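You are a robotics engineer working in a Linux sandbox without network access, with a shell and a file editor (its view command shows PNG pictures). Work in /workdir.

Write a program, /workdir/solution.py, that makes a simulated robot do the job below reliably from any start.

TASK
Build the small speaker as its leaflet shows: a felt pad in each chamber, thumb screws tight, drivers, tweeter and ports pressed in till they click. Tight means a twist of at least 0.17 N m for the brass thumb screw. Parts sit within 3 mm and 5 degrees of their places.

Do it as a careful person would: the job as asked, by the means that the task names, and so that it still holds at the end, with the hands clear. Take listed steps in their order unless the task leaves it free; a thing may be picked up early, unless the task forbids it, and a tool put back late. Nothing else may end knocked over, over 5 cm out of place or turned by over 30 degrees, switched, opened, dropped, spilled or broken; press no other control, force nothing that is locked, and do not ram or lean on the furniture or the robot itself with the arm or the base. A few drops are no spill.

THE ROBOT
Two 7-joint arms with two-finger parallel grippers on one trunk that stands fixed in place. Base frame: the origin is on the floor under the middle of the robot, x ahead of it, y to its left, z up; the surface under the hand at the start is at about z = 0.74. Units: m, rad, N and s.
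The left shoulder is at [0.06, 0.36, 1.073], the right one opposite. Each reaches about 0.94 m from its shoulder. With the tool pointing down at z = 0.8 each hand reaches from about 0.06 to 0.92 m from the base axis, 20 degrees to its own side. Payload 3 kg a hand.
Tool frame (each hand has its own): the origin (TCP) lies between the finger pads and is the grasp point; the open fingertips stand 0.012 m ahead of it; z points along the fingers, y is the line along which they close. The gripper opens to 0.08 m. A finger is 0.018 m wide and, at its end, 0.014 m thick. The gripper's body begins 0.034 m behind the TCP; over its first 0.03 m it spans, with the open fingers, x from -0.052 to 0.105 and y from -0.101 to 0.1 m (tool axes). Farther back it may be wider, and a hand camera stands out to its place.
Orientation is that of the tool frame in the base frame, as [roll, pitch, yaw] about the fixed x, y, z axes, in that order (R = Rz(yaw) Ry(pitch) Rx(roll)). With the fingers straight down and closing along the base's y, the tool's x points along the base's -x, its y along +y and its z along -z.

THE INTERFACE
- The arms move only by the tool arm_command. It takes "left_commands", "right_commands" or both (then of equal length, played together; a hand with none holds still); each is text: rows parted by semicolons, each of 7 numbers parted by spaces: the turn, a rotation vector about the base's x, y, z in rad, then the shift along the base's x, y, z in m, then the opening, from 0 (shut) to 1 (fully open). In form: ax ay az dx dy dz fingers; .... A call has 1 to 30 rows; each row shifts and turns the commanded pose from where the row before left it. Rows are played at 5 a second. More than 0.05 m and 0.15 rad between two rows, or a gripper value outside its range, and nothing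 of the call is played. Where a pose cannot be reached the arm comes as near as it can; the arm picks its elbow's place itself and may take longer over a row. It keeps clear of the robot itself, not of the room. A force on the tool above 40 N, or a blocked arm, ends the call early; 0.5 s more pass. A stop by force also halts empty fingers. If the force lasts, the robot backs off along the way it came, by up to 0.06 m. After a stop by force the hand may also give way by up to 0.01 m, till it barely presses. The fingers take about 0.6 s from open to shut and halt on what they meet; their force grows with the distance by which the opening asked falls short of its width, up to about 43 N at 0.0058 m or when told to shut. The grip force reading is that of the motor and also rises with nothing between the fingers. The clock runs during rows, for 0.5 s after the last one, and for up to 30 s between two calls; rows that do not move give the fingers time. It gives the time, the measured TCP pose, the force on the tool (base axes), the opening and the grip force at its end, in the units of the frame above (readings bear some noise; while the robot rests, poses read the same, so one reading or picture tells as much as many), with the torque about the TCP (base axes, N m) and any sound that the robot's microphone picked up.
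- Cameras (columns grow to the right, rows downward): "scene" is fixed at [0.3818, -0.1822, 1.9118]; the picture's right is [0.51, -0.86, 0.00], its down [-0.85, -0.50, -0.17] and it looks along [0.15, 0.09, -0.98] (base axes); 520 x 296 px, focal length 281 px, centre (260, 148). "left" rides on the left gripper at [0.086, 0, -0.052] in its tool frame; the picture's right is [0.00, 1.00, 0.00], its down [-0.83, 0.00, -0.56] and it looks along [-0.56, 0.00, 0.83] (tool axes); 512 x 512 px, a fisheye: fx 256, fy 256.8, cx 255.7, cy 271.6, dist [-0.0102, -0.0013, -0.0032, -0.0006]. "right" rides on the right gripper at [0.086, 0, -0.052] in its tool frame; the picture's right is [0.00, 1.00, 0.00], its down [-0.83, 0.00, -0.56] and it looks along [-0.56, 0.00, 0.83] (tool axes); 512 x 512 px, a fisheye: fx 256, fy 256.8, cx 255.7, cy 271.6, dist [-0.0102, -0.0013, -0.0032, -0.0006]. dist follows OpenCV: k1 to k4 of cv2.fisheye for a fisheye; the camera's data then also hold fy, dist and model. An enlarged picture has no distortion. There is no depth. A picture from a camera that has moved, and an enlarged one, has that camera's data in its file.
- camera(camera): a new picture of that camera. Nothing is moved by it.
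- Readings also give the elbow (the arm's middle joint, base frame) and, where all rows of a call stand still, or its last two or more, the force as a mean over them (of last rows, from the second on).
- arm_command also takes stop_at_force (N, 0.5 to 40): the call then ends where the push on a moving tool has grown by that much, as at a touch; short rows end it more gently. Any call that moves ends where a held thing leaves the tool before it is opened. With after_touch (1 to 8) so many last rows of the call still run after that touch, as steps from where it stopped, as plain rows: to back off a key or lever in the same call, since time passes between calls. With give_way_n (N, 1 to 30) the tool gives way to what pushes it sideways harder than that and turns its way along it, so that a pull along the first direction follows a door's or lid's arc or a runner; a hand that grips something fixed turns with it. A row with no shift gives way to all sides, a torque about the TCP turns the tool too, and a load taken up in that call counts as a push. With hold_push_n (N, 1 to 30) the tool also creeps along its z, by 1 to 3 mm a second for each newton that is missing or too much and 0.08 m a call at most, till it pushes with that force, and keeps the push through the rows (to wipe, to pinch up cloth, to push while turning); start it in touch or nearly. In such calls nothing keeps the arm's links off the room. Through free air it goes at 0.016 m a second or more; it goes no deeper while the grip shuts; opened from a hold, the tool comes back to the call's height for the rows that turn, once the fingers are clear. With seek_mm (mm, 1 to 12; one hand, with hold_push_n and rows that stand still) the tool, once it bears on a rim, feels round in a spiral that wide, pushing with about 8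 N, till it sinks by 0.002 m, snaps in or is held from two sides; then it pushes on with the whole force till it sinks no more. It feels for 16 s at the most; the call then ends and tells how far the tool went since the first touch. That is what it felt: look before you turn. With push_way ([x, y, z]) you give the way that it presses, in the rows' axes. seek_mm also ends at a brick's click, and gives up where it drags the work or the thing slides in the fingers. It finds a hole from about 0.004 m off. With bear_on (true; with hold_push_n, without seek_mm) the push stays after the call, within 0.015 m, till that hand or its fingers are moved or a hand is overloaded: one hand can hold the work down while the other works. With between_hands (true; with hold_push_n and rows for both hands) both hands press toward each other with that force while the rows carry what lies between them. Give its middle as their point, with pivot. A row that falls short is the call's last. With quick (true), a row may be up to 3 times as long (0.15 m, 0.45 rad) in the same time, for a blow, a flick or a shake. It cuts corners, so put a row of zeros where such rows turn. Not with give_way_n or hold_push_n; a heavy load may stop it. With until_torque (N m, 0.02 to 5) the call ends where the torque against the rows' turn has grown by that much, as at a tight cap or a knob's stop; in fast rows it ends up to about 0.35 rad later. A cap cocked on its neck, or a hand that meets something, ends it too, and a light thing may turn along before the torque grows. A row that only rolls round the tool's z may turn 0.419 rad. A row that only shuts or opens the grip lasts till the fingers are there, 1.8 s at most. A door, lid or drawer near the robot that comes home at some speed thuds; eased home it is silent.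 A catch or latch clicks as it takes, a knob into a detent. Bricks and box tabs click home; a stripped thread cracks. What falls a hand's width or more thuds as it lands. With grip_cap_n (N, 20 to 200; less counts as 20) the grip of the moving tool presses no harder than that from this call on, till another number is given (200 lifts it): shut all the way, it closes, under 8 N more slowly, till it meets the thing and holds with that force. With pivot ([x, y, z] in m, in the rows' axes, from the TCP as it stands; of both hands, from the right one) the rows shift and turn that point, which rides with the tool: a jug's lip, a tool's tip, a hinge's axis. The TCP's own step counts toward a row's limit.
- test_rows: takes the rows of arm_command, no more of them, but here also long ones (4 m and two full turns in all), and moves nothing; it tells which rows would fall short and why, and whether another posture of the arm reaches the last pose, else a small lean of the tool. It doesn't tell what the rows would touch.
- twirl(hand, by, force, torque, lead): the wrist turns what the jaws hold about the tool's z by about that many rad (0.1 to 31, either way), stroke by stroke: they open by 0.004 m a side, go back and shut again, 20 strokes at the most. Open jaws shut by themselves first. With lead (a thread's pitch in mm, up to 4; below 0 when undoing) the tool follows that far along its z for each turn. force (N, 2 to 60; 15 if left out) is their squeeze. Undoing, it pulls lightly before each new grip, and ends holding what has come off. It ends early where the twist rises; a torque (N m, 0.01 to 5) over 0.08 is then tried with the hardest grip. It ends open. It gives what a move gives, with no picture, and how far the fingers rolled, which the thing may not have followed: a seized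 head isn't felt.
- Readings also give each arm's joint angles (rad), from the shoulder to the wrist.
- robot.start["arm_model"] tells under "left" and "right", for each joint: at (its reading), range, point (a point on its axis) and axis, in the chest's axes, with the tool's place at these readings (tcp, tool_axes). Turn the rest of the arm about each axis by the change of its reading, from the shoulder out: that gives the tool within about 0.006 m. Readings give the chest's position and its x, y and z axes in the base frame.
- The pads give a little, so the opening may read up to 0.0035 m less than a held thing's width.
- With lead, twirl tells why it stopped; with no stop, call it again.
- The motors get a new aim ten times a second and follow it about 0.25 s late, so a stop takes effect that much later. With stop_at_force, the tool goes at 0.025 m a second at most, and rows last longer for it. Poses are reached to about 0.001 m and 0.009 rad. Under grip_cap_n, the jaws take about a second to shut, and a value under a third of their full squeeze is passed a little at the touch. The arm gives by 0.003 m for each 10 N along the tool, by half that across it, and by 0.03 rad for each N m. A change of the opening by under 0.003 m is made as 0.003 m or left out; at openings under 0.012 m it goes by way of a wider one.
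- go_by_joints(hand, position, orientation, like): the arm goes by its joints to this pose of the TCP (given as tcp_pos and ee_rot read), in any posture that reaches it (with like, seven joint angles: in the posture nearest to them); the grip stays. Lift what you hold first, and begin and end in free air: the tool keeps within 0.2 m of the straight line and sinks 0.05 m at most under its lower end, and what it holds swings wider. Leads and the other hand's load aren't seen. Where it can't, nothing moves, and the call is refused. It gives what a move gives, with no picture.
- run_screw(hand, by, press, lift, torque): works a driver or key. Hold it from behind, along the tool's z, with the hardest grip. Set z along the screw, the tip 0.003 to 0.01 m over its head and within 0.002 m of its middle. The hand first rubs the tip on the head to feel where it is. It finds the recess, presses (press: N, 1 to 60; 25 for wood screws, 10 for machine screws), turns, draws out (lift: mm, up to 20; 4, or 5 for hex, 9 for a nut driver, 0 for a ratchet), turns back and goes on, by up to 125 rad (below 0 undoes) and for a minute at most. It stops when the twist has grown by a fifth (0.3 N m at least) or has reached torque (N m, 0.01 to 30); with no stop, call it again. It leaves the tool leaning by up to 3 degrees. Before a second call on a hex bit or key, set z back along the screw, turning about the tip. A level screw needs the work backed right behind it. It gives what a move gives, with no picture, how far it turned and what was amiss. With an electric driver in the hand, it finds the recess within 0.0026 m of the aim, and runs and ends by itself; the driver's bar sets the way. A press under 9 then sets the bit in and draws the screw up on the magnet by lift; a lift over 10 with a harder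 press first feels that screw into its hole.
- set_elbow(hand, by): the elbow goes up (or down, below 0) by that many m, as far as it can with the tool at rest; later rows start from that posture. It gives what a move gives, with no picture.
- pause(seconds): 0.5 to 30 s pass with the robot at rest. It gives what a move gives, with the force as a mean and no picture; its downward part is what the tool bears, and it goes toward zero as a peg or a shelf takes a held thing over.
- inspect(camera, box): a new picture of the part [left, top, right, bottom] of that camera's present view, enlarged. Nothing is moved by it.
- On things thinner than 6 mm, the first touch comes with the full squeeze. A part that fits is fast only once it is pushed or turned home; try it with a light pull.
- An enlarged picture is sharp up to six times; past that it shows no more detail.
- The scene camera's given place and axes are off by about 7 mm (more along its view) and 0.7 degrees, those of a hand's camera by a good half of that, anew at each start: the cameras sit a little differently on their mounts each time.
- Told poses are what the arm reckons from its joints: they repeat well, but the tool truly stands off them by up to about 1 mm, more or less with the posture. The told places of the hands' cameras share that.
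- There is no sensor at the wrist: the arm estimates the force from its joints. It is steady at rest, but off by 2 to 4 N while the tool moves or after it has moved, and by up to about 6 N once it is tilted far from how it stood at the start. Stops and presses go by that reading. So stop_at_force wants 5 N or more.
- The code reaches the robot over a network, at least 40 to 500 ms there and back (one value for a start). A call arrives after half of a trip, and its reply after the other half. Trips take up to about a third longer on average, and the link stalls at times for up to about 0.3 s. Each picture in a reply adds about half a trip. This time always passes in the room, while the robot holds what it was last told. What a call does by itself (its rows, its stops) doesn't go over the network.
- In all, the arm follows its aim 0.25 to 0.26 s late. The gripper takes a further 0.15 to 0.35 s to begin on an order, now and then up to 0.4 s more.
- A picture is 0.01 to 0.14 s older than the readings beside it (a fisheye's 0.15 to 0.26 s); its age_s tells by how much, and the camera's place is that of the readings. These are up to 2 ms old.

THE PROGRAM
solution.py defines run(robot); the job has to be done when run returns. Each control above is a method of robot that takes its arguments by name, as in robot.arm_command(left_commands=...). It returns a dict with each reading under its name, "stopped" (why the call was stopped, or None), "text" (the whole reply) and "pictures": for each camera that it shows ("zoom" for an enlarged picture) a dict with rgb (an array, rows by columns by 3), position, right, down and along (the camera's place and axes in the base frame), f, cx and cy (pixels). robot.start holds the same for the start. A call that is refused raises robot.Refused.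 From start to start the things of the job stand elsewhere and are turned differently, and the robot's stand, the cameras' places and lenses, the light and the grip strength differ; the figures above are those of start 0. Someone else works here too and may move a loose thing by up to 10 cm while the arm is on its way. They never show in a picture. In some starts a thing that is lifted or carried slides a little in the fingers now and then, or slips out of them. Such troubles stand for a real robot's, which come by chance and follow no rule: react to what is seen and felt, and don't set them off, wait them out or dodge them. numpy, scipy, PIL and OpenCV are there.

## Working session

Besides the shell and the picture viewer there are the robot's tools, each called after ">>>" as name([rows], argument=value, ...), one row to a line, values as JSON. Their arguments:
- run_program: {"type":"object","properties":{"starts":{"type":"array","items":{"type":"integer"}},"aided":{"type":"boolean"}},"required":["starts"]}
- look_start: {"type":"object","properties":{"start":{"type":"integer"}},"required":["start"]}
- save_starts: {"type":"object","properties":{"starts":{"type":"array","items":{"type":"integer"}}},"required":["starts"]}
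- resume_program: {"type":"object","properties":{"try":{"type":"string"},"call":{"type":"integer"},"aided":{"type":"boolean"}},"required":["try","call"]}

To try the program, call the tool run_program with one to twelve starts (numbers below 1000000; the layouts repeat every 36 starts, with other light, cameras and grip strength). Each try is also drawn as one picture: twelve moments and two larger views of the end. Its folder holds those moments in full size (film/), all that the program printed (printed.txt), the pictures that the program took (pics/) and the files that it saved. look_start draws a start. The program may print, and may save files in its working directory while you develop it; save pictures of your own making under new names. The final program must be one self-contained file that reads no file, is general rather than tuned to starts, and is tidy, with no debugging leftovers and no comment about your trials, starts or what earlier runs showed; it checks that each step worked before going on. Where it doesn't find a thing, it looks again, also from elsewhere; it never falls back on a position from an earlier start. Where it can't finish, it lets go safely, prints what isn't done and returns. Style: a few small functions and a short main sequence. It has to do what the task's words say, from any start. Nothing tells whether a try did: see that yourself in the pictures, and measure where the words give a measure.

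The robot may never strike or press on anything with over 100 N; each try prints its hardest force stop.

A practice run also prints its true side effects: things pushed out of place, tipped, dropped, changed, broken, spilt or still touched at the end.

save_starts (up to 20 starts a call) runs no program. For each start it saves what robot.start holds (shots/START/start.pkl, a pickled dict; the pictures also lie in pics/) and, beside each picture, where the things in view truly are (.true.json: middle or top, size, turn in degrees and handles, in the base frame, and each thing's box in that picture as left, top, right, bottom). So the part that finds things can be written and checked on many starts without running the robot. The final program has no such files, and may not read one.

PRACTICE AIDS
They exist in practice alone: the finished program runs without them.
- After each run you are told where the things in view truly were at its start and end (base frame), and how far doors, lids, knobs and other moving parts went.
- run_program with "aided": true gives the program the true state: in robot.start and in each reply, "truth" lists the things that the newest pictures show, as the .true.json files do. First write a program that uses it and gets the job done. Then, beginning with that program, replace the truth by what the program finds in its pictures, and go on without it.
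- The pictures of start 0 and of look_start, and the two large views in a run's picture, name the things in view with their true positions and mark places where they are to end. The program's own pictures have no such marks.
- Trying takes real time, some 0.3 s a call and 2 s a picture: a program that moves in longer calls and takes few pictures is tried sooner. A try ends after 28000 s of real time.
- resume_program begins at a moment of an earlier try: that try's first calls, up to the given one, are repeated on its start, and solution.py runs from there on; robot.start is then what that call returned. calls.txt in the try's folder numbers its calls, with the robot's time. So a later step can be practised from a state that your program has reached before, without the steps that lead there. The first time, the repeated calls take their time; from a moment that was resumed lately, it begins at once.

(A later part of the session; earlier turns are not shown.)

```bash
cd /workdir && wc -l src/*.py && cat build.sh && cat src/a_geom.py src/b_view.py src/c_fit.py
```

```text
  138 src/a_geom.py
  100 src/b_view.py
  166 src/c_fit.py
  170 src/d_kinds.py
  239 src/e_arm.py
  136 src/f_bench.py
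  117 src/g_move.py
  118 src/h_look.py
  161 src/i_carry.py
  172 src/j_steps.py
  112 src/z_dev.py
   15 src/zz_felt.py
    3 src/zz_late.py
    5 src/zz_late2.py
    6 src/zz_learn.py
 1658 total
#!/bin/sh
# build.sh [dev [extra]]
cd /workdir
if [ "$1" = dev ]; then cat src/[a-w]_*.py src/z_dev.py ${2:+src/zz_$2.py} > solution.py; else cat src/[a-w]_*.py > solution.py; fi
python3 -c "import ast;ast.parse(open('solution.py').read())" && wc -l solution.py
"""Builds the small speaker: braces, felt pads, baffle, thumb screws, drivers, tweeter and ports.

The hand cameras find everything. A part that lies the wrong way up is passed from hand to hand.
A part that slips or does not seat is looked for and fetched again.
Units are m, rad and N; a pose is a 4 x 4 matrix in the base frame.
"""
import time
from collections import namedtuple
from contextlib import suppress
from copy import copy
from functools import lru_cache
from itertools import accumulate, islice, product, takewhile

import cv2
import numpy as np
from scipy.optimize import least_squares
from scipy.spatial import cKDTree
from scipy.spatial.transform import Rotation

PI = np.pi
X, Y, UP = np.eye(3)
TABLE, FLOOR, RIM = 0.74, 0.749, 0.84  # heights of the table and of the cabinet's floor and rim


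class Mishap(Exception):
    """A step went wrong in a way that another attempt may mend."""


class Missing(Exception):
    """A step cannot be done."""


# ---------------------------------------------------------------- frames

def rot(v):
    return cv2.Rodrigues(np.asarray(v, float))[0]


def rotvec(R):
    return Rotation.from_matrix(R).as_rotvec()


def unit(v):
    return v / np.maximum(np.linalg.norm(v, axis=-1, keepdims=True), 1e-12)


def dist(a, b):
    return float(np.linalg.norm(np.asarray(a) - b))


def angle(a, b):
    return float(np.arccos(np.clip(np.dot(a, b), -1, 1)))


def swing(a, b):
    """The shortest turn from direction a to direction b."""
    return unit(np.cross(a, b)) * angle(a, b)


def wrap(a, period=2 * PI):
    return (a + period / 2) % period - period / 2


def heading(v):
    return np.arctan2(v[1], v[0])


def compass(n):
    return np.arange(n) * 2 * PI / n


def frame(p=(0, 0, 0), turn=(0, 0, 0)):
    """turn is a rotation vector or a matrix."""
    T = np.eye(4)
    T[:3, :3], T[:3, 3] = turn if np.ndim(turn) == 2 else rot(turn), p
    return T


def level(x, y, z, yaw=0.0):
    return frame((x, y, z), UP * yaw)


def tool(p, yaw, lean=0.0):
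    """Fingers down, hand camera towards yaw; a lean above 0 lifts the camera's side."""
    return frame(p, rot(UP * yaw) @ np.diag([1.0, -1.0, -1.0]) @ rot(Y * lean))


def along(p, axis):
    """A frame at p whose z is the given axis."""
    z = unit(np.asarray(axis, float))
    y = unit(np.cross(z, UP if abs(z[2]) < 0.9 else X))
    return frame(p, np.c_[np.cross(y, z), y, z])


def at(T, points):
    return np.asarray(points) @ T[:3, :3].T + T[:3, 3]


def inv(T):
    return frame(-T[:3, 3] @ T[:3, :3], T[:3, :3].T)


def shifted(T, d):
    return frame(T[:3, 3] + d, T[:3, :3])


def backed(T, d):
    return shifted(T, -d * T[:3, 2])


def nudged(T, x, about):
    """T shifted by x[:3] and turned by x[3:], both in the frame about."""
    return about @ frame(x[:3], x[3:6]) @ inv(about) @ T


def grid(T, half, step):
    """Points of the xy plane of T; columns follow x and rows follow y."""
    x, y = np.meshgrid(*(np.arange(-round(h / step), round(h / step) + 1) * step for h in np.broadcast_to(half, 2)))
    return at(T, np.dstack([x, y, 0 * x]))


def block(low, high, step=0.008):
    """Points on the faces of a box."""
    axes = [np.linspace(a, b, int((b - a) / step) + 2) for a, b in zip(low, high)]
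    points = np.stack(np.meshgrid(*axes), -1).reshape(-1, 3)
    return points[((points == low) | (points == high)).any(1)]


def tiles(T, low, high):
    """A box as a list of small boxes, each given by its corners."""
    cuts = [np.linspace(a, b, int((b - a) / 0.115) + 2) for a, b in zip(low[:2], high[:2])]
    return [at(T, list(product(x, y, (low[2], high[2])))) for x, y in product(*(zip(c, c[1:]) for c in cuts))]


def circle(z, radius, n=24):
    return np.c_[radius * np.cos(compass(n)), radius * np.sin(compass(n)), np.full(n, z)]


# ---------------------------------------------------------------- pictures

def lookup(image, uv):
    uv = uv.astype(np.float32)
    return cv2.remap(image, uv[..., 0].copy(), uv[..., 1].copy(), cv2.INTER_LINEAR)


class Camera:
    """What is learnt about one hand camera: how it sits on its mount, and the table's tint in it."""

    def __init__(self):
        self.mount, self.wood = np.zeros(6), np.zeros(3, np.float32)


class View:
    """One picture. clear is 1 where nothing is known to be in the way."""

    def __init__(self, picture, camera):
        u, _, vt = np.linalg.svd(np.c_[picture['right'], picture['down'], picture['along']])
        self.camera, self.told = camera, frame(picture['position'], u @ vt)
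        self.focal = np.array([picture['f'], picture.get('fy', picture['f'])])
        self.centre, self.lens = np.array([picture['cx'], picture['cy']]), picture.get('dist')
        rgb = cv2.GaussianBlur(picture['rgb'].astype(np.float32), (0, 0), 0.7)
        r, g, b = np.log(cv2.split(rgb + 6))
        self.tint = np.dstack([r - b, g - (r + b) / 2, (r + g + b) / 3])  # warmth, green, light
        self.glare = (rgb[..., :2].min(2) > 246).astype(np.float32)
        self.shade = {'light': rgb.mean(2), 'warmth': 100 * (r - b)}
        self.clear = np.zeros(r.shape, np.float32)
        self.clear[3:-3, 3:-3] = 1
        if self.lens is not None:
            self.clear *= cv2.circle(0 * self.clear, tuple(self.centre.astype(int).tolist()), 266, 1, -1)
        self.settle()

    def settle(self):
        self.T = self.told @ frame(self.camera.mount[:3], self.camera.mount[3:])
        self.eye = self.T[:3, 3]

    def project(self, points):
        c = (np.asarray(points) - self.eye) @ self.T[:3, :3]
        if self.lens is None:
            return c[..., :2] / np.maximum(c[..., 2:], 1e-3) * self.focal + self.centre
        r = np.maximum(np.hypot(c[..., 0], c[..., 1]), 1e-9)
        off = np.arctan2(r, c[..., 2])
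        bent = off * np.polyval([*self.lens[::-1], 1], np.minimum(off, 1.5) ** 2)
        return c[..., :2] * (bent / r)[..., None] * self.focal + self.centre

    def normals(self, edges):
        """The ways across the edges in the picture."""
        return unit(self.project(edges[:, :3] + 1e-3 * edges[:, 3:6]) - self.project(edges[:, :3]))[:, ::-1] * [-1, 1]

    def sample(self, image, points):
        return lookup(image, self.project(points))

    def without(self, *bodies):
        """This view with the given convex bodies (clouds of points) blotted out."""
        other = copy(self)
        other.clear = self.clear.copy()
        for points in bodies:
            points = points[unit(points - self.eye) @ self.T[:3, 2] > 0.05]
            if len(points):
                hull = cv2.convexHull(self.project(points).round().astype(np.int32))
                cv2.drawContours(cv2.fillConvexPoly(other.clear, hull, 0), [hull], 0, 0, 3)
        return other

    def signs(self, points, blur=0):
        """How much the points look like each stuff, from -1 to 1, and whether they are in sight."""
        uv = self.project(points)
        warmth, green, light = cv2.split(lookup(self.tint, uv) - self.camera.wood)
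        clear = (lookup(self.clear, uv) > 0.99).astype(np.float32)
        if blur:
            light -= cv2.GaussianBlur(light * clear, (0, 0), blur) / (cv2.GaussianBlur(clear, (0, 0), blur) + 1e-6)
        elif clear.any():
            light -= np.percentile(light[clear > 0], 70)
        grey = np.minimum(-warmth / 0.08 - 2.5, light / 0.2 + 5)
        signs = {'grey': grey, 'black': np.maximum(grey, (-light - 2 * warmth - 0.85) / 0.3),
                 'brass': np.maximum(np.minimum(green / 0.03 - 2, warmth / 0.05 + 6), np.minimum(light / 0.1 - 4, 0)),
                 'red': np.minimum(-green / 0.02 - 1.5, warmth / 0.05 + 5)}
        sure = clear * (1 - lookup(self.glare, uv))
        return {stuff: np.clip(sign, -1, 1) * sure for stuff, sign in signs.items()}, clear

    def worth(self, points):
        """Near, steep views are worth most."""
        ray = self.eye - points
        return np.maximum(ray[..., 2], 0) / (ray ** 2).sum(-1)


def best_views(views, point, n=3):
    """The n views that show the surroundings of the point best."""
    patch = grid(frame(point), 0.02, 0.01)
    sight = [v.sample(v.clear, patch).mean() for v in views]
    ranked = sorted((-v.worth(point) * s, i) for i, (v, s) in enumerate(zip(views, sight)) if s > 0.5)
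    return [views[i] for _, i in ranked[:n]]


def peaks(score, n, apart):
    """Row and column of the n highest peaks."""
    tops = np.argwhere((score >= cv2.dilate(score, np.ones((2 * apart + 1,) * 2))) & (score > 0))
    return sorted(map(tuple, tops), key=lambda i: -score[i])[:n]


# ---------------------------------------------------------------- flat things, by their edges
# An edge model has one row for each point: its place, the way the edge runs, the way to its bright
# side (zero if either side may be), and the normal of a face that must be in sight for it to show.

RED = np.eye(12)[8]  # added to a row, it asks for a red surface there instead of an edge


def line(a, b, bright=(0, 0, 0), face=UP, step=0.004):
    run = np.subtract(b, a)
    n = max(2, int(np.linalg.norm(run) / step))
    return np.c_[a + np.outer((np.arange(n) + 0.5) / n, run), np.tile(np.r_[unit(run), bright, face], (n, 1))]


def ring(x, y, z, radius, bright=1, n=None):
    """bright is 1 for a bright outside and -1 for a bright inside."""
    out = circle(0, 1, n or 12 + 4 * int(radius / 0.004))
    return np.c_[out * radius + [x, y, z], np.cross(UP, out), bright * out, np.tile(UP, (len(out), 1))]


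def oblong(hx, hy, z, bright, cut=0.003, wall=0, step=0.004):
    """wall is -1 for the edge of a wall that faces inward."""
    sides = []
    for out, h, half in ((X, hx, Y * (hy - cut)), (Y, hy, X * (hx - cut))):
        for way in (out, -out):
            middle = way * h + UP * z
            sides.append(line(middle - half, middle + half, way * bright, way * wall if wall else UP, step))
    return np.vstack(sides)


def turned(edges, T):
    return np.c_[at(T, edges[:, :3]), (edges[:, 3:].reshape(-1, 3) @ T[:3, :3].T).reshape(-1, 9)]


def edge_hits(view, edges, reach, shade):
    """Looks for each edge within reach: which are in sight, which are found, where, their normals, and how many face the view."""
    points, run, bright, face = np.split(edges, 4, axis=1)
    uv, normal = view.project(points), view.normals(edges)
    across = np.cross(run, unit(view.eye - points))
    across = np.where(bright.any(1)[:, None], bright, unit(across))
    scale = (normal * (view.project(points + 1e-3 * across) - uv)).sum(1) * 1e3
    normal *= np.sign(scale)[:, None]
    steps = np.linspace(-1, 1, 25)
    s = steps * np.maximum(reach * np.abs(scale), 1.5)[:, None]
    P, d = uv[:, None] + s[..., None] * normal[:, None], 0.7 * normal[:, None]
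    rise = lookup(view.shade[shade], P + d) - lookup(view.shade[shade], P - d)
    rise = np.where(bright.any(1)[:, None], rise, np.abs(rise))
    i, k = np.arange(len(uv)), np.argmax(rise * (1 - 0.3 * steps ** 2), 1)
    weight = np.clip(rise - 0.7 * rise[i, k, None], 0, None) * (np.abs(s - s[i, k, None]) < 2)
    offset = (weight * s).sum(1) / np.maximum(weight.sum(1), 1e-9)
    facing = (face * unit(view.eye - points)).sum(1) > 0.12
    seen = facing & (lookup(view.clear, uv[None])[0] > 0.99)
    return seen, seen & (rise[i, k] > 5) & (k > 0) & (k < 24), uv + offset[:, None] * normal, normal, facing.sum()


def fit_edges(views, edges, place, spread, reach, shade='light', shown=0.6):
    """Fits the numbers x of the pose place(x), each likely within its spread of 0.

    Returns x and the share of the edges in sight that were found where the fit puts them.
    At least the share shown of the edges counts as in sight."""
    x, spread = np.zeros(len(spread)), np.array(spread)
    if not views:
        return x, 0
    for reach in np.geomspace(reach, 0.0015, 4):
        placed = turned(edges, place(x))
        hits = [edge_hits(v, placed, reach, shade) for v in views]

        def misses(x):
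            points = at(place(x), edges[:, :3])
            return np.concatenate([((v.project(points[ok]) - uv[ok]) * n[ok]).sum(1) for v, (_, ok, uv, n, _) in zip(views, hits)])

        soft = max(0.4, reach * 300)
        x = least_squares(lambda x: np.r_[soft * np.arctan(misses(x) / soft), 0.3 * x / spread], x, x_scale=spread, max_nfev=12).x
    return x, (np.abs(misses(x)) < 1).sum() / max(sum(hit[0].sum() for hit in hits), shown * hits[0][4], 20)


def sweep(views, edges, plane, half, yaws, shade, step=0.002):
    """The poses on a level plane where the edges match the views best."""
    r = int(np.hypot(*edges[:, :2].T).max() / step) + 1
    points = grid(plane, np.add(half, r * step), step)
    evidence, total = np.zeros(points.shape), 1e-6
    for view in views:
        image, (signs, clear) = view.sample(view.shade[shade], points), view.signs(points)
        slope = np.dstack([cv2.Sobel(image, -1, 1, 0), cv2.Sobel(image, -1, 0, 1)])
        weight = (cv2.erode(clear, np.ones((3, 3))) * view.worth(points))[..., None]
        evidence += weight * np.dstack([slope / (np.linalg.norm(slope, axis=2)[..., None] + 60), signs['red'] + 1])
        total = total + weight
    evidence, points = cv2.GaussianBlur((evidence / total).astype(np.float32), (0, 0), 1), points[r:-r, r:-r]
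    best, best_yaw = np.zeros(points.shape[:2], np.float32), 0
    for yaw in yaws:
        placed, stencil = turned(edges, level(0, 0, 0, yaw)), np.zeros((2 * r + 1, 2 * r + 1, 3), np.float32)
        np.add.at(stencil, tuple((placed[:, 1::-1] / step + r).round().astype(int).T), placed[:, 6:9])
        score = cv2.matchTemplate(evidence, stencil, cv2.TM_CCORR)
        best, best_yaw = np.maximum(score, best), np.where(score > best, yaw, best_yaw)
    return [frame(points[i], plane[:3, :3] @ rot(UP * best_yaw[i])) for i in peaks(best, 5, 5)]


# ---------------------------------------------------------------- round things, by their outlines

class Patch:
    """What one view shows round a point, as a small picture without distortion. The ground hides what is below it."""
    HALF = 80

    def __init__(self, view, point, half, ground=0):
        T, self.ground = along(point, point - view.eye), [-9, -9, ground]
        self.signs, _ = view.signs(grid(T, half, half / self.HALF))
        self.eye, self.axes, self.focal = view.eye, T[:3, :3], dist(point, view.eye) * self.HALF / half

    def paint(self, pieces, T):
        """A mask for each stuff of the pieces, which are listed from tail to head."""
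        eye = at(inv(T), self.eye)
        labels, stuffs = np.zeros((2 * self.HALF + 1,) * 2, np.uint8), [None]
        for stuff, points in sorted(pieces, key=lambda piece: -abs(piece[1][:, 2].mean() - eye[2])):
            c = (np.maximum(at(T, points), self.ground) - self.eye) @ self.axes
            hull = cv2.convexHull((16 * (c[:, :2] / c[:, 2:] * self.focal + self.HALF)).astype(np.int32))
            stuffs += [stuff] * (stuff not in stuffs)
            cv2.fillConvexPoly(labels, hull, stuffs.index(stuff), shift=4)
        return {stuff: labels == k for k, stuff in enumerate(stuffs) if stuff in self.signs}, labels

    def score(self, pieces, T):
        return sum(self.signs[stuff][mask].sum() for stuff, mask in self.paint(pieces, T)[0].items())

    def tally(self, pieces, T):
        """Pixels that agree with the pose less those that do not (in a band round it, too), those in sight, and all."""
        masks, labels = self.paint(pieces, T)
        band = (cv2.dilate(labels, np.ones((15, 15))) > 0) & (labels == 0)
        signs = np.concatenate([self.signs[stuff][mask] for stuff, mask in masks.items()])
        spill = np.max([self.signs[stuff][band] for stuff in masks], 0).clip(0)
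        return signs.sum() - spill.sum(), np.count_nonzero(signs), len(signs)


def slide(view, outline, T, about):
    """Tries all the ways in which a part at T can have slid between the jaws of the tool at about.

    Returns the pose whose outline best follows the edges in the view, and how well it does."""
    tint = cv2.GaussianBlur(view.tint[..., ::2].copy(), (0, 0), 1.5)
    slopes = np.dstack([cv2.Sobel(tint, -1, 1, 0), cv2.Sobel(tint, -1, 0, 1)]) * view.clear[..., None]
    steps, sideways = np.linspace(-0.012, 0.012, 25), np.array([-0.001, 0, 0.001]) - (inv(about) @ T)[1, 3]
    shifts, full, fits = np.array(list(product(steps, sideways, steps))) @ about[:3, :3].T, len(outline(T, view.eye)), []
    for turn in np.radians(range(-42, 43, 3)):
        P = nudged(T, np.r_[0, 0, 0, 0, turn, 0], about)
        edges = outline(P, view.eye)
        uv, normal = view.project(edges[:, :3] + shifts[:, None]), view.normals(edges)
        slope = lookup(slopes, uv)
        across, whole = ((slope[..., :2] * normal[:, :1] + slope[..., 2:] * normal[:, 1:]) ** 2).sum(-1), (slope ** 2).sum(-1)
        merit = 1.8 * ((2 * across - whole) / (whole + 0.03)).sum(1) / (lookup(view.clear, uv).sum(1) + 0.3 * full)
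        merit -= 5.5 * np.linalg.norm(shifts, axis=1) + 0.14 * abs(turn)
        fits.append((shifted(P, shifts[merit.argmax()]), merit.max()))
    return max(fits, key=lambda fit: fit[1])


def climb(score, steps):
    """Pattern search for the numbers with the best score; the steps are halved after each round."""
    x = np.zeros(len(steps))
    best = score(x)
    for size in 0.5 ** np.arange(4):
        moves = [sign * size * step for step in np.diag(steps) if step.any() for sign in (1, -1)]
        for _ in range(12):
            start = x
            for move in moves:
                if (tried := score(x + move)) > best:
                    x, best = x + move, tried
            if x is start:
                break
    return x
```

```bash
cd /workdir && cat src/d_kinds.py
```

```text
# ---------------------------------------------------------------- kinds of things
# A thing's frame lies in its top, with z up as it sits in the speaker.

# How freely a fit may shift and turn a thing that lies flat, that lies anyhow, and that is in the fingers.
FLAT, FREE, HELD = np.array([[1, 1, 0.05, 0.02, 0.02, 1], [1, 1, 1, 1, 1, 1], [1, 0.3, 1, 0.1, 1, 0.01]])

# G is the tool's pose in the part's frame and jaws the opening before the grip.
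# With a final grip the part can be put in its seat.
Grip = namedtuple('Grip', 'G width jaws final cost')


def pinches(T, width, depth, yaws, leans, final=False, play=0.02):
    """Grips on the origin of T, which lies this deep ahead of the TCP."""
    return [Grip(T @ backed(tool(0, yaw, np.radians(lean)), depth), width, min(width + play, 0.08),
                 final and lean > -25, final * abs(lean) / 115) for lean in leans for yaw in yaws]


class Round:
    """A turned part. Its profile lists (stuff, z, radius, z, radius) for each piece; at tilts it can rest."""

    def __init__(self, name, profile, tilts, head, stem=None, good=0.45):
        self.name, self.profile, self.tilts, self.good, self.turns = name, profile, np.radians(tilts), good, compass(24)
        self.pieces = [(stuff, np.r_[circle(a, ra), circle(b, rb)]) for stuff, a, ra, b, rb in profile]
        self.points = np.vstack([hoop for _, ends in self.pieces for hoop in np.linspace(*np.split(ends, 2), 6)])
        self.holds = [head] + [stem] * bool(stem)  # (z, width) of the places to grip it
        self.length = -self.points[:, 2].min()
        self.middle = -UP * self.length / 2
        self.size = np.linalg.norm(self.points - self.middle, axis=1).max()
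        self.grips = pinches(frame(UP * head[0]), head[1], 0.006, self.turns, range(-50, 41, 10), True)
        if stem:
            self.grips += pinches(frame(UP * stem[0]), stem[1], 0.004, self.turns, range(150, 301, 15))

    def fit(self, views, T, free, about=None, ground=0):
        """The best pose near T, and how well it agrees with the views."""
        middle = at(T, self.middle)
        about = frame(middle) if about is None else about
        patches = [Patch(v, middle, self.size * 1.2 + 0.008, ground) for v in views]
        steps = free * (free > 0.25) * np.repeat([0.003, 0.003 / self.size], 3)
        moved = nudged(T, climb(lambda x: sum(p.score(self.pieces, nudged(T, x, about)) for p in patches), steps), about)
        agree, seen, area = np.array([(0, 0, 2)] + [p.tally(self.pieces, moved) for p in patches]).T
        return frame(moved[:3, 3], rot(swing(T[:3, 2], moved[:3, 2])) @ T[:3, :3]), agree.sum() / max(seen.sum(), 0.6 * area.max())

    def outline(self, T, eye):
        """The rims and flanks of the part at T that can be seen from the eye, as an edge model."""
        eye, rims = at(inv(T), eye), np.array([piece[1:] for piece in self.profile]).reshape(-1, 2)
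        edges = [ring(0, 0, z, r, 0, n=36) for z, r in rims]
        for _, a, ra, b, rb in self.profile:
            if a - b > 0.003 and abs(graze := (rb + (ra - rb) / (a - b) * (eye[2] - b)) / np.hypot(*eye[:2])) < 1:
                for out in (rot(UP * (heading(eye) + side * np.arccos(graze))) @ X for side in (1, -1)):
                    edges.append(line(out * ra + UP * a, out * rb + UP * b, step=0.002))
        edges = np.vstack(edges)
        x, y, z = np.linspace(edges[:, :3], edges[:, :3] + 0.07 * unit(eye - edges[:, :3]), 71)[1:].T
        return turned(edges[(np.hypot(x, y) > np.interp(z, *rims[::-1].T, 0, 0) - 0.0002).all(1)], T)

    def guesses(self, views, plane, half):
        """Likely poses on a level plane, or sunk into a hole in it."""
        points = grid(shifted(plane, UP * self.length * 0.4), half, 0.003)
        likeness, total = 0, 1e-6
        for view in views:
            signs, clear = view.signs(points, blur=15)
            like = np.max([signs.get(stuff, -clear) for stuff, _ in self.pieces], 0).clip(0)
            likeness, total = likeness + like * view.worth(points) ** 2, total + clear * view.worth(points) ** 2
        near, far = (cv2.GaussianBlur(likeness / total, (0, 0), k * self.size / 0.003) for k in (0.4, 1.2))
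        for i in peaks(near - far - 0.04, 16, 5):
            spot = np.r_[points[i][:2], plane[2, 3]]
            for tilt in self.tilts:
                for yaw in compass(8 if np.sin(tilt) > 0.2 else 1):
                    T = level(0, 0, 0, yaw) @ frame(turn=Y * tilt) @ frame(-self.middle)
                    yield shifted(T, spot - UP * at(T, self.points)[:, 2].min())
            if spot[2] > TABLE + 0.02:
                yield frame(spot + UP * 0.014)


class Plate:
    """A thing with straight edges, in a box from low to high. Its faces list the ways that it may lie:
    the turn from upright, the height of its top face over the ground, and that face's edges."""

    def __init__(self, name, low, high, edges, faces=None, grips=(), good=0.55, shade='light', shown=0.6):
        self.name, self.edges, self.grips, self.good, self.shade, self.shown = name, edges, list(grips), good, shade, shown
        self.low, self.high, self.points, self.turns, self.tilts = low, high, block(low, high), compass(2), [0]
        self.holds = []
        self.middle, self.size, self.length = np.add(low, high) / 2, dist(low, high) / 2, -low[2]
        self.faces = faces or [(frame(), self.length, edges)]

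    def fit(self, views, T, free, about=None, ground=0):
        about = frame(at(T, self.middle)) if about is None else about
        spread = free * np.repeat([0.008, 0.008 / self.size], 3)
        x, share = fit_edges(views, self.edges, lambda x: nudged(T, x, about), spread, 0.005, self.shade, self.shown)
        return nudged(T, x, about), share

    def guesses(self, views, plane, half):
        for lying, height, edges in self.faces:
            yaws = np.arange(0, PI, 0.003 / self.size)
            for T in sweep(views, edges, shifted(plane, UP * height), half, yaws, self.shade):
                yield T @ lying


def brace_edges():
    corners = np.array([[0.0455, 0.038], [0.0515, 0.032]])
    half = np.r_[corners, corners[::-1] * [1, -1]]
    outline = np.insert(np.r_[half, -half], 1, 0, axis=1) - UP * 0.038
    edges = [turned(ring(0, 0, 0.0045, 0.02, 0), frame(-UP * 0.038, X * side * PI / 2)) for side in (1, -1)]
    for a, b in zip(outline, np.roll(outline, -1, 0)):
        out = unit(np.cross(b - a, Y))
        edges += [line(a + side * 0.0045, b + side * 0.0045, face=unit(0.5 * side + out), step=0.006) for side in (Y, -Y)]
        edges += [line(end - Y * 0.003, end + Y * 0.003, face=out, step=0.0014) for end in (a, b)]
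    return np.vstack(edges)


def brace_grips():
    """Across its top edge, or from either face through the window."""
    grips = pinches(frame(-UP * 0.006), 0.009, 0, compass(2), range(-20, 31, 10), True)
    for x, side in product((0.036, -0.036), (1, -1)):
        grips += pinches(frame((x, 0, -0.038), X * side * PI / 2), 0.0315, 0.009, (PI / 2, -PI / 2), (0, 15), play=0.014)
    return grips


SCREW_SEATS = [(x * 0.131, y * 0.041) for x, y in ((1, 1), (1, -1), (-1, -1), (-1, 1))]
HOLES = [(0, 0.0215), (0.074, 0.029), (-0.074, 0.029), (0.1275, 0.016), (-0.1275, 0.016)]  # place, gasket radius

CABINET = Plate('cabinet', (-0.16, -0.07, -0.1), (0.16, 0.07, 0), np.vstack(
    [ring(x, y, -0.012, 0.0028) for x, y in SCREW_SEATS]
    + [oblong(0.1426, 0.0527, -0.012, 1, cut=0.026), oblong(0.1531, 0.0632, 0, 1, wall=-1),
       oblong(0.1531, 0.0632, -0.012, -1, wall=-1)]), good=0.72, shown=0.4,
    faces=[(frame(), 0.1, np.vstack([oblong(0.15, 0.06, 0, 0) + RED, oblong(0.145, 0.055, 0, 0) + RED, oblong(0.162, 0.072, 0, 0) - RED]
                                    + [ring(x, y, 0, 0.005, 0) - RED / 2 for x, y in SCREW_SEATS]))])
BAFFLE = Plate('baffle', (-0.152, -0.062, -0.012), (0.152, 0.062, 0), np.vstack(
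    [ring(x, y, 0, 0.003) for x, y in SCREW_SEATS] + [ring(x, 0, 0, r) for x, r in HOLES]
    + [oblong(0.152, 0.062, 0, -1, step=0.007)]), shown=0.3, grips=[
    grip for x in (0.0329, -0.0329)
    for grip in pinches(frame((x, 0, -0.005)), 0.034, 0.006, (PI / 2, -PI / 2), range(-20, 31, 10), True, 0.012)])
BRACE = Plate('brace', (-0.0515, -0.0045, -0.076), (0.0515, 0.0045, 0), brace_edges(), grips=brace_grips(), good=0.45, faces=[
    (frame(), 0.085, oblong(0.0455, 0.0045, 0, -1, cut=0)),
    (frame((0, -0.038, -0.0045), X * PI / 2), 0.009, np.r_[oblong(0.0515, 0.038, 0, -1), ring(0, 0, 0, 0.02)])])
HOLDER = Plate('holder', (-0.085, -0.0425, -0.025), (0.085, 0.0425, 0), oblong(0.085, 0.0425, 0, -1), good=0.75)
LEAFLET = Plate('leaflet', (-0.21, 0, 0), (0.21, 0.002, 0.002), np.vstack(
    [line(-X * 0.21, X * 0.21, Y, step=0.008)] + [line(s * 0.21, s * 0.21 + [0, -0.05, 0.1], s) for s in (X, -X)]),
    good=0.45, shade='warmth')

FELT = Round('felt pad', [('grey', 0, 0.027, 0, 0.027), ('black', 0, 0.027, -0.02, 0.027)],
             (0, 90), head=(-0.01, 0.054), good=0.65)
SCREW = Round('thumb screw', [('brass', 0, 0.011, -0.01, 0.011), ('brass', -0.01, 0.006, -0.014, 0.006),
                              ('brass', -0.014, 0.0025, -0.032, 0.0025)],
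              (90, 69, 180), head=(-0.005, 0.022), stem=(-0.027, 0.005))
DRIVER = Round('driver', [('brass', 0.001, 0.019, 0.001, 0.019), ('black', 0, 0.03, -0.01, 0.03),
                          ('black', -0.01, 0.025, -0.029, 0.02), ('black', -0.029, 0.022, -0.043, 0.022)],
               (0, 76, 180), head=(-0.005, 0.06), stem=(-0.036, 0.044))
TWEETER = Round('tweeter', [('black', 0.0005, 0.0117, 0.0005, 0.0117), ('grey', 0, 0.0215, 0, 0.0215),
                            ('mirror', -0.001, 0.023, -0.009, 0.023), ('mirror', -0.009, 0.016, -0.0265, 0.016)],
                (0, 67, 180), head=(-0.005, 0.046), stem=(-0.024, 0.033), good=0.6)
PORT = Round('port', [('black', 0, 0.017, -0.008, 0.017), ('black', -0.008, 0.012, -0.051, 0.0115),
                      ('black', -0.051, 0.0093, -0.051, 0.0093)],
             (83, 0, 180), head=(-0.004, 0.034), stem=(-0.033, 0.024), good=0.6)


def distinct(kind, found):
    """Of (merit, pose) pairs that lie at one place only the best; best first."""
    kept = []
    for merit, T in sorted(found, key=lambda pair: -pair[0]):
        if all(dist(at(T, kind.middle), at(other, kind.middle)) > max(0.02, kind.size / 2) for _, other in kept):
            kept.append((merit, T))
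    return kept


def find(kind, views, plane, half):
    """All that looks like this kind on a level plane, as (merit, pose), best first."""
    return distinct(kind, [kind.fit(best_views(views, at(T, kind.middle)), T, FLAT, ground=plane[2, 3])[::-1]
                           for T in kind.guesses(views, plane, half)])
```

```bash
cd /workdir && cat src/e_arm.py src/g_move.py
```

```text
# ---------------------------------------------------------------- the arms

STILL = [np.zeros(6)] * 2


@lru_cache(None)
def hand(jaws):
    """Points on a hand with its jaws this far open, one cloud for each convex piece, fingers first."""
    finger = (((-0.009, 0, -0.006), (0.009, 0.014, 0.012)), ((-0.011, 0.005, -0.02), (0.011, 0.02, -0.006)),
              ((-0.012, 0.012, -0.034), (0.012, 0.026, -0.02)))
    return [(block(low, high, 0.005) + Y * jaws / 2) * [1, side, 1] for low, high in finger for side in (1, -1)] + [
        block((-0.022, -0.102, -0.05), (0.022, 0.102, -0.034)), block((-0.034, -0.102, -0.1), (0.034, 0.102, -0.05), 0.012),
        block((-0.054, -0.018, -0.1), (-0.03, 0.018, -0.046)), block((0.02, -0.018, -0.1), (0.075, 0.018, -0.06)),
        block((0.073, -0.018, -0.09), (0.11, 0.018, -0.038)),
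        np.vstack([circle(z, 0.085, 48) for z in np.linspace(-0.1, -0.25, 8)])]


@lru_cache(None)
def whole_hand(jaws):
    return np.vstack(hand(jaws))


class Chain:
    """The joints of one arm."""
    REST = np.array([0, 0.2, 0, 1.9, 0, 1.0, -0.8])
    PULL = np.array([0.05, 0.05, 0.4, 0.05, 0.15, 0.05, 0.01])

    def __init__(self, start, side):
        model = start['arm_model'][side]
        chest = frame(start['chest position'], np.array(start['chest axes']).T)
        self.zero = np.array(model['at'])
        self.points, self.axes = at(chest, model['point']), unit(np.array(model['axis']) @ chest[:3, :3].T)
        self.tcp = chest @ frame(model['tcp'], np.array(model['tool_axes']).T)
        self.low, self.high = (np.array(model['range']) + [0.12, -0.12]).T
        self.low[3], self.low[6], self.high[6] = 0.65, self.low[6] + 0.28, self.high[6] - 0.28

    def forward(self, q):
        T, points, axes = np.eye(4), [], []
        for point, axis, turn in zip(self.points, self.axes, q - self.zero):
            points.append(at(T, point))
            axes.append(T[:3, :3] @ axis)
            R = rot(axis * turn)
            T = T @ frame(point - R @ point, R)
        return T @ self.tcp, np.array(points), np.array(axes)

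    def stretch(self, goal):
        """The distance from the shoulder to the wrist."""
        x, y, z = at(inv(goal), self.points[0])
        return np.hypot(np.hypot(x, y) - 0.088, z + 0.207)

    def step(self, q, goal, tidy=False):
        """One step of the joints towards the goal, and by how much they missed it.

        It is the least step, as the arm takes it; a tidy one also draws the elbow up and inward."""
        T, points, axes = self.forward(q)
        miss = np.r_[goal[:3, 3] - T[:3, 3], 0.3 * rotvec(goal[:3, :3] @ T[:3, :3].T)]
        J = np.r_[np.cross(axes, T[:3, 3] - points).T, 0.3 * axes.T]
        back = J.T @ np.linalg.inv(J @ J.T + 1e-4 * np.eye(6))
        outward = points[3, 1] - np.clip(points[3, 1], -0.3, 0.3)
        wish = self.PULL * (self.REST - q) - 12 * outward * np.cross(axes, points[3] - points)[:, 1] * (np.arange(7) < 3)
        dq = back @ miss + tidy * (np.eye(7) - back @ J) @ wish
        return q + dq / max(1, np.abs(dq).max() / 0.4), np.linalg.norm(miss)

    def track(self, q, goal):
        """The posture into which the arm drifts on a straight way to a near goal."""
        for _ in range(4):
            q, _ = self.step(q, goal)
        return q

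    def posture(self, goal):
        """The usual posture for a tool pose, and whether that is within easy reach."""
        q = self.REST.copy()
        q[0] = heading(goal[:3, 3] - self.points[0]) * self.axes[0, 2]
        T, _, axes = self.forward(q)
        q[6] += rotvec(goal[:3, :3] @ T[:3, :3].T @ rot(swing(goal[:3, 2], T[:3, 2]))) @ axes[6]
        for k in range(30):
            q, miss = self.step(q, goal, tidy=k < 24)
            q[6] = self.REST[6] + wrap(q[6] - self.REST[6])
            q[:6] = np.clip(q, self.low, self.high)[:6]
        return q, miss < 5e-4 and self.low[6] < q[6] < self.high[6]

    def limbs(self, q):
        """Middles of balls of 0.06 m radius that make up the elbow and the forearm."""
        _, points, axes = self.forward(q)
        elbow, wrist = points[3], points[5]
        return np.array([elbow + 0.06 * axes[3], elbow - 0.06 * axes[3], wrist, wrist + 0.07 * axes[5],
                         (elbow + 2 * wrist) / 3 + 0.06 * axes[5]])

    def sound(self, q):
        """Whether no joint is at its end, and the upper arm is not twisted over."""
        return abs(q[2]) < 1.2 and (self.low - 0.1 < q).all() and (q < self.high + 0.1).all()

    def turning(self, q, start, goal):
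        """The tool's orientation at each share of the way, rolling the way that the wrist can."""
        way = [self.forward(step)[0][:3, :3] for step in np.linspace(q, self.posture(goal)[0], 12)]
        rolled = sum(rotvec(a.T @ b)[2] for a, b in zip(way, way[1:]))
        lean = swing(start[:3, 2], goal[:3, 2])
        roll = rolled + wrap(rotvec((rot(lean) @ start[:3, :3]).T @ goal[:3, :3])[2] - rolled)
        return lambda share: rot(share * lean) @ start[:3, :3] @ rot(UP * share * roll), abs(roll) + np.linalg.norm(lean)


class Arm:
    """One arm. load is the kind of part that it holds, and held that part's pose in the tool's frame."""

    def __init__(self, robot, side):
        self.robot, self.side, self.chain, self.camera = robot, side, Chain(robot.start, side), Camera()
        self.home = tool((0.32, 0.4 if side == 'left' else -0.4, 1.3), PI)
        self.jaws, self.width, self.loose = 0.08, 0, 0.08  # openings: as asked, on the load, and to let it go
        self.load, self.held, self.let_go_at = None, None, None
        self.note(robot.start)
        self.lens = View(robot.start['pictures'][side], self.camera)
        self.perch = inv(self.T) @ self.lens.told

    def note(self, reply, aim=None):
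        """Takes in a reply. aim is the pose that was asked for; it counts if the tool got there."""
        p, euler, self.q, self.opening = (np.array(reply[f'{self.side}_{name}'])
                                          for name in ('tcp_pos', 'ee_rot', 'joint angles', 'opening'))
        self.p, self.T = p, frame(p, Rotation.from_euler('xyz', euler).as_matrix())
        self.stopped, self.text = reply['stopped'], reply['text']
        self.off = np.inf if aim is None or self.stopped else max(dist(aim[:3, 3], p), 0.07 * dist(aim[:3, :3], self.T[:3, :3]))
        self.aim = aim if self.off < 0.003 else self.T

    def call(self, control, aim=None, **arguments):
        try:
            self.note(getattr(self.robot, control)(**arguments), aim)
        except self.robot.Refused as why:
            raise Mishap(f'the {self.side} arm refused: {why}')
        if self.load and self.opening < self.jaws + 0.002:
            raise Mishap(f'the {self.drop().name} slipped out')
        if self.load and self.opening < self.width - 0.008:
            self.width = float(self.opening)
            raise Mishap(f'the {self.load.name} has shifted in the fingers')

    def drop(self):
        """Notes that the load is no longer held, and where it was."""
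        kind, self.load, self.let_go_at = self.load, None, self.T @ self.held
        return kind

    def play(self, steps, aim=None, **options):
        rows = ';'.join(' '.join(f'{v:.6f}' for v in (*step, self.jaws / 0.08)) for step in steps)
        self.call('arm_command', aim, **{self.side + '_commands': rows}, **options)

    def follow(self, poses, pace=0.035, **options):
        """Moves the tool straight from pose to pose."""
        rows = []
        for a, b in zip([self.aim] + poses, poses):
            step = np.r_[rotvec(b[:3, :3] @ a[:3, :3].T), b[:3, 3] - a[:3, 3]]
            n = int(max(np.linalg.norm(step[3:]) / pace, np.linalg.norm(step[:3]) / 0.14)) + 1
            rows += [(step / n, frame(a[:3, 3] + step[3:] * k / n, rot(step[:3] * k / n) @ a[:3, :3])) for k in range(1, n + 1)]
        for k in range(0, len(rows), 29):
            steps, aims = zip(*rows[k:k + 29])
            self.play([*steps, np.zeros(6)], aims[-1], **options)
            if self.off > 0.02:
                break

    def move(self, *poses):
        """A move through free air, which has to arrive."""
        self.follow(list(poses))
        if 0.003 <= self.off < 0.02:
            self.follow([poses[-1]])
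        if self.off > 0.006:
            raise Mishap(f'the {self.side} arm fell short')

    def feel(self, goal, force=8):
        """A slow move that ends at a touch."""
        self.follow([goal], pace=0.003, stop_at_force=force)

    def set_jaws(self, width):
        self.jaws = width
        self.play(STILL, self.aim)

    def grasp(self, kind, T, grip):
        """Shuts the jaws on the part at T, on felt only part of the way. A grip of width 0 takes any width."""
        self.set_jaws(0.6 * (grip.width or grip.jaws - 0.009) if kind is FELT else 0)
        least = max(self.jaws + 0.002, (grip.width - 0.005) * (kind is not FELT))
        if not least < self.opening < (grip.width or 0.07) + 0.003:
            self.set_jaws(grip.jaws)
            raise Mishap(f'the grip on the {kind.name} failed')
        self.load, self.held, self.width = kind, inv(self.T) @ T, float(self.opening)
        self.loose = min((grip.width or grip.jaws) + 0.01, 0.08)

    def release(self, more=0.0):
        self.drop()
        self.set_jaws(min(self.loose + more, 0.08))
        if self.opening < self.jaws - 0.004:  # the fingers would stay wedged in what stopped them
            self.set_jaws(float(self.opening) - 0.004)

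    def go_by_joints(self, posture):
        """Turns the joints straight to the posture, in steps so small that the way is known."""
        for q in np.linspace(self.q, posture, int(np.abs(posture - self.q).max() / 0.6) + 2)[1:]:
            T = self.chain.forward(q)[0]
            self.call('go_by_joints', T, hand=self.side, like=q.tolist(), position=T[:3, 3].tolist(),
                      orientation=Rotation.from_matrix(T[:3, :3]).as_euler('xyz').tolist())

    def shape(self):
        """Points on the hand and its load, in the tool's frame."""
        jaws = self.width if self.load else max(self.jaws, float(self.opening))
        return np.vstack([whole_hand(round(jaws, 3))] + ([at(self.held, self.load.points)] if self.load else []))

    def picture(self, control, name, **arguments):
        """A new view, with the hand blotted out."""
        time.sleep(0.3)
        view = View(getattr(self.robot, control)(camera=self.side, **arguments)['pictures'][name], self.camera)
        if name == self.side:
            view.clear[415:] = 0
        return view.without(*(at(self.T, piece) for piece in hand(round(float(self.opening), 3))[:6]))

    def look(self):
        """A new view, with the load blotted out too."""
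        load = tiles(self.T @ self.held, self.load.points.min(0), self.load.points.max(0)) if self.load else []
        return self.picture('camera', self.side).without(*load)

    def zoom(self, kind, T):
        """A view of the part at T, enlarged if it is a small one."""
        if isinstance(kind, Plate):
            return self.picture('camera', self.side)
        self.lens.told = self.T @ self.perch
        self.lens.settle()
        uv = self.lens.project(at(T, kind.middle) + (kind.size * 1.3 + 0.01) * np.r_[np.eye(3), -np.eye(3)])
        middle, half = uv.mean(0), max(np.ptp(uv, axis=0).max() / 2, 42)
        return self.picture('inspect', 'zoom', box=np.clip(np.r_[middle - half, middle + half], 0, 512).astype(int).tolist())

    def check_load(self):
        """Sees how the part now sits in the fingers, and tells whether it was made out."""
        kind, T = self.load, self.T @ self.held
        if kind is FELT:  # squashed out of shape, and with room to spare in its chamber
            return True
        view = self.zoom(kind, T)
        if kind in (BRACE, BAFFLE, SCREW):
            moves = [0 * HELD] + [way * size * np.eye(6)[k] for k, size in ((0, 0.006), (2, 0.006), (4, 0.2)) for way in (1, -1)]
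            fits = [kind.fit([view], nudged(T, move, self.T), HELD, about=self.T) for move in moves]
            T, merit = max(fits, key=lambda fit: fit[1] + 0.06 * (fit is fits[0]))
        else:
            T, merit = slide(view, kind.outline, T, self.T)
        if merit > 0.55:
            self.held = inv(self.T) @ T
        return merit > 0.55


# ---------------------------------------------------------------- choosing poses and getting there

def options(bench, arm, poses, shapes, costs, slack=0.0, margin=0.003):
    """Yields (cost, index, pose) for the poses that the arm can take, cheapest first.

    shapes gives the points that must stay clear for each pose; to that end it may be raised by up to slack."""
    tight, roomy, ranked = bench.relief(margin), bench.relief(margin + 0.01), []
    for i, (T, shape, cost) in enumerate(zip(poses, shapes, costs)):
        lean, stretch = angle(T[:3, 2], -UP), arm.chain.stretch(T)
        if lean < 1.1 and stretch < 0.718 and dist(at(T, -UP * 0.1), bench.other(arm).home[:3, 3]) > 0.42:
            points = at(T, shape)
            rise = max(lift(tight, points) + 0.0015, 0)
            cost += 2 * lean + 20 * max(stretch - 0.635, 0) + 0.5 * abs(T[1, 3] - arm.home[1, 3]) + 30 * rise
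            cost += 0.6 * (lift(roomy, points) > rise + 0.002) + 0.15 * T[0, 0]
            ranked += [(cost, i, shifted(T, UP * rise))] if rise <= slack else []
    return (option for option in sorted(ranked, key=lambda option: option[:2]) if reaches(arm, option[2], tight))


def limbs_clear(arm, q, relief, room=0.085):
    """Whether the elbow and the forearm keep well clear in this posture."""
    return lift(relief, arm.chain.limbs(q)[:, None] + room * np.r_[np.eye(3), -np.eye(3)]).max() < 0


def reaches(arm, T, relief):
    q, easy = arm.chain.posture(T)
    return easy and limbs_clear(arm, q, relief)


def cheapest(choices, what):
    """choices pairs each arm with its options. Returns the arm, the index and the pose of the best."""
    firsts = [(cost, arm, i, T) for arm, ranked in choices for cost, i, T in islice(ranked, 1)]
    if not firsts:
        raise Mishap(f'no hand gets to {what}')
    return min(firsts, key=lambda first: first[0])[1:]


def route(bench, arm, goal):
    """Corners of the way to the goal. It avoids tall things; with a load, also the speaker and the table's edge."""
    ends, tall = (arm.aim[:2, 3], goal[:2, 3]), bench.relief(0.12)
    if bench.cabinet is None or dist(*ends) < 0.05:
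        return np.array(ends)
    ring = at(bench.cabinet, [(x, y, 0) for x in (-0.21, -0.1, 0, 0.1, 0.21) for y in (-0.12, 0, 0.12) if y or abs(x) > 0.2])
    small = arm.load is not None and arm.load is not BAFFLE

    def cost(corners):
        way = np.vstack([np.linspace(a, b, int(dist(a, b) / 0.01) + 2) for a, b in zip(corners, corners[1:])])
        inside = (np.abs(at(inv(bench.cabinet), np.insert(way, 2, 0, axis=1))[:, :2]) < (0.19, 0.1)).all(1)
        far = np.abs(np.linalg.norm(way - arm.chain.points[0, :2], axis=1) - 0.53) > 0.23
        return (1 + 20 * (far | (under(tall, way) > 0.92)) + 5 * small * (inside | (way[:, 0] < bench.low[0] + 0.09))).sum()

    return min((np.array([ends[0], *via, ends[1]]) for n in range(3) for via in product(ring[:, :2], repeat=n)), key=cost)


def change_posture(bench, arm, goal):
    """Goes by the joints to the usual posture at the goal, with the hand raised till the whole swing is clear."""
    bare, roomy, shape, q = bench.relief(0), bench.relief(0.015), arm.shape(), arm.q
    for up in np.arange(0, 0.28, 0.03):
        start = shifted(arm.aim, UP * up)
        q, (usual, easy) = arm.chain.track(q, start), arm.chain.posture(shifted(goal, UP * up))
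        if easy and all(limbs_clear(arm, step, bare, 0.07) and lift(roomy, at(arm.chain.forward(step)[0], shape)) < -0.01
                        for step in np.linspace(q, usual, 16)[1:]):
            arm.follow([start])
            return arm.go_by_joints(usual)
    raise Mishap(f'the {arm.side} arm has no room to turn')


def glide(bench, arm, poses):
    """Follows the poses. If the arm would drift into a bad posture, it is put into its usual one where that helps most."""
    relief = bench.relief(0)

    def drift(q, ahead):
        postures = islice(accumulate(ahead, arm.chain.track, initial=q), 1, None)
        return list(takewhile(lambda q: arm.chain.sound(q) and limbs_clear(arm, q, relief), postures))

    while len(poses) > 2 and len(postures := drift(arm.q, poses)) < len(poses):
        ways = []
        for n, q in enumerate((postures or [arm.q])[:len(poses) - 2], 1):
            usual, easy = arm.chain.posture(poses[n])
            crowded = dist(poses[n][:3, 3], bench.other(arm).p) < 0.25
            ways += [(-n - len(drift(usual, poses[n:])), crowded, dist(usual, q), n)] * int(easy)
        if not ways:
            break
        n = min(ways)[-1]
        arm.move(*poses[:n])
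        change_posture(bench, arm, poses[n])
        poses = poses[n:]
    arm.move(*poses)


def travel(bench, arm, goal, alone=True):
    """Takes the hand to the goal over all that is in the way; a load is carried low."""
    if alone:
        park(bench, bench.other(arm))
    corners = route(bench, arm, goal)
    lengths = np.r_[0, np.cumsum(np.linalg.norm(np.diff(corners, axis=0), axis=1) + 1e-6)]
    orientation, turn = arm.chain.turning(arm.q, arm.aim, goal)
    shares = np.linspace(0, 1, int(max(lengths[-1] / 0.028, turn / 0.13)) + 2)
    poses = [frame([*(np.interp(s * lengths[-1], lengths, c) for c in corners.T), 0], orientation(s)) for s in shares]
    relief, shape = np.clip(bench.relief(0.025), TABLE + (0.045 if arm.load else 0.11), 1.02), arm.shape()
    heights = np.array([lift(relief, at(T, shape)) + 0.015 for T in poses])
    heights = np.max([heights, np.r_[heights[1:], 0], np.r_[0, heights[:-1]]], 0)
    heights = np.maximum(heights, arm.aim[2, 3] + (goal[2, 3] - arm.aim[2, 3]) * (shares ** 4 if arm.load else shares))
    heights = np.minimum(np.maximum.accumulate(heights), np.maximum.accumulate(heights[::-1])[::-1])
    off_wall = [max(bench.low[1] + 0.015 - at(T, shape)[:, 1].min(), 0) for T in poses]
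    poses = [shifted(T, (0, y, z)) for T, y, z in zip(poses, off_wall, heights)]
    glide(bench, arm, [poses[0], *poses, poses[-1], goal])


def park(bench, arm):
    """Takes the hand out of the other's way; by the joints, if the straight way fails."""
    if dist(arm.p, arm.home[:3, 3]) > 0.02:
        try:
            travel(bench, arm, arm.home, alone=False)
        except Mishap:
            change_posture(bench, arm, arm.home)
```

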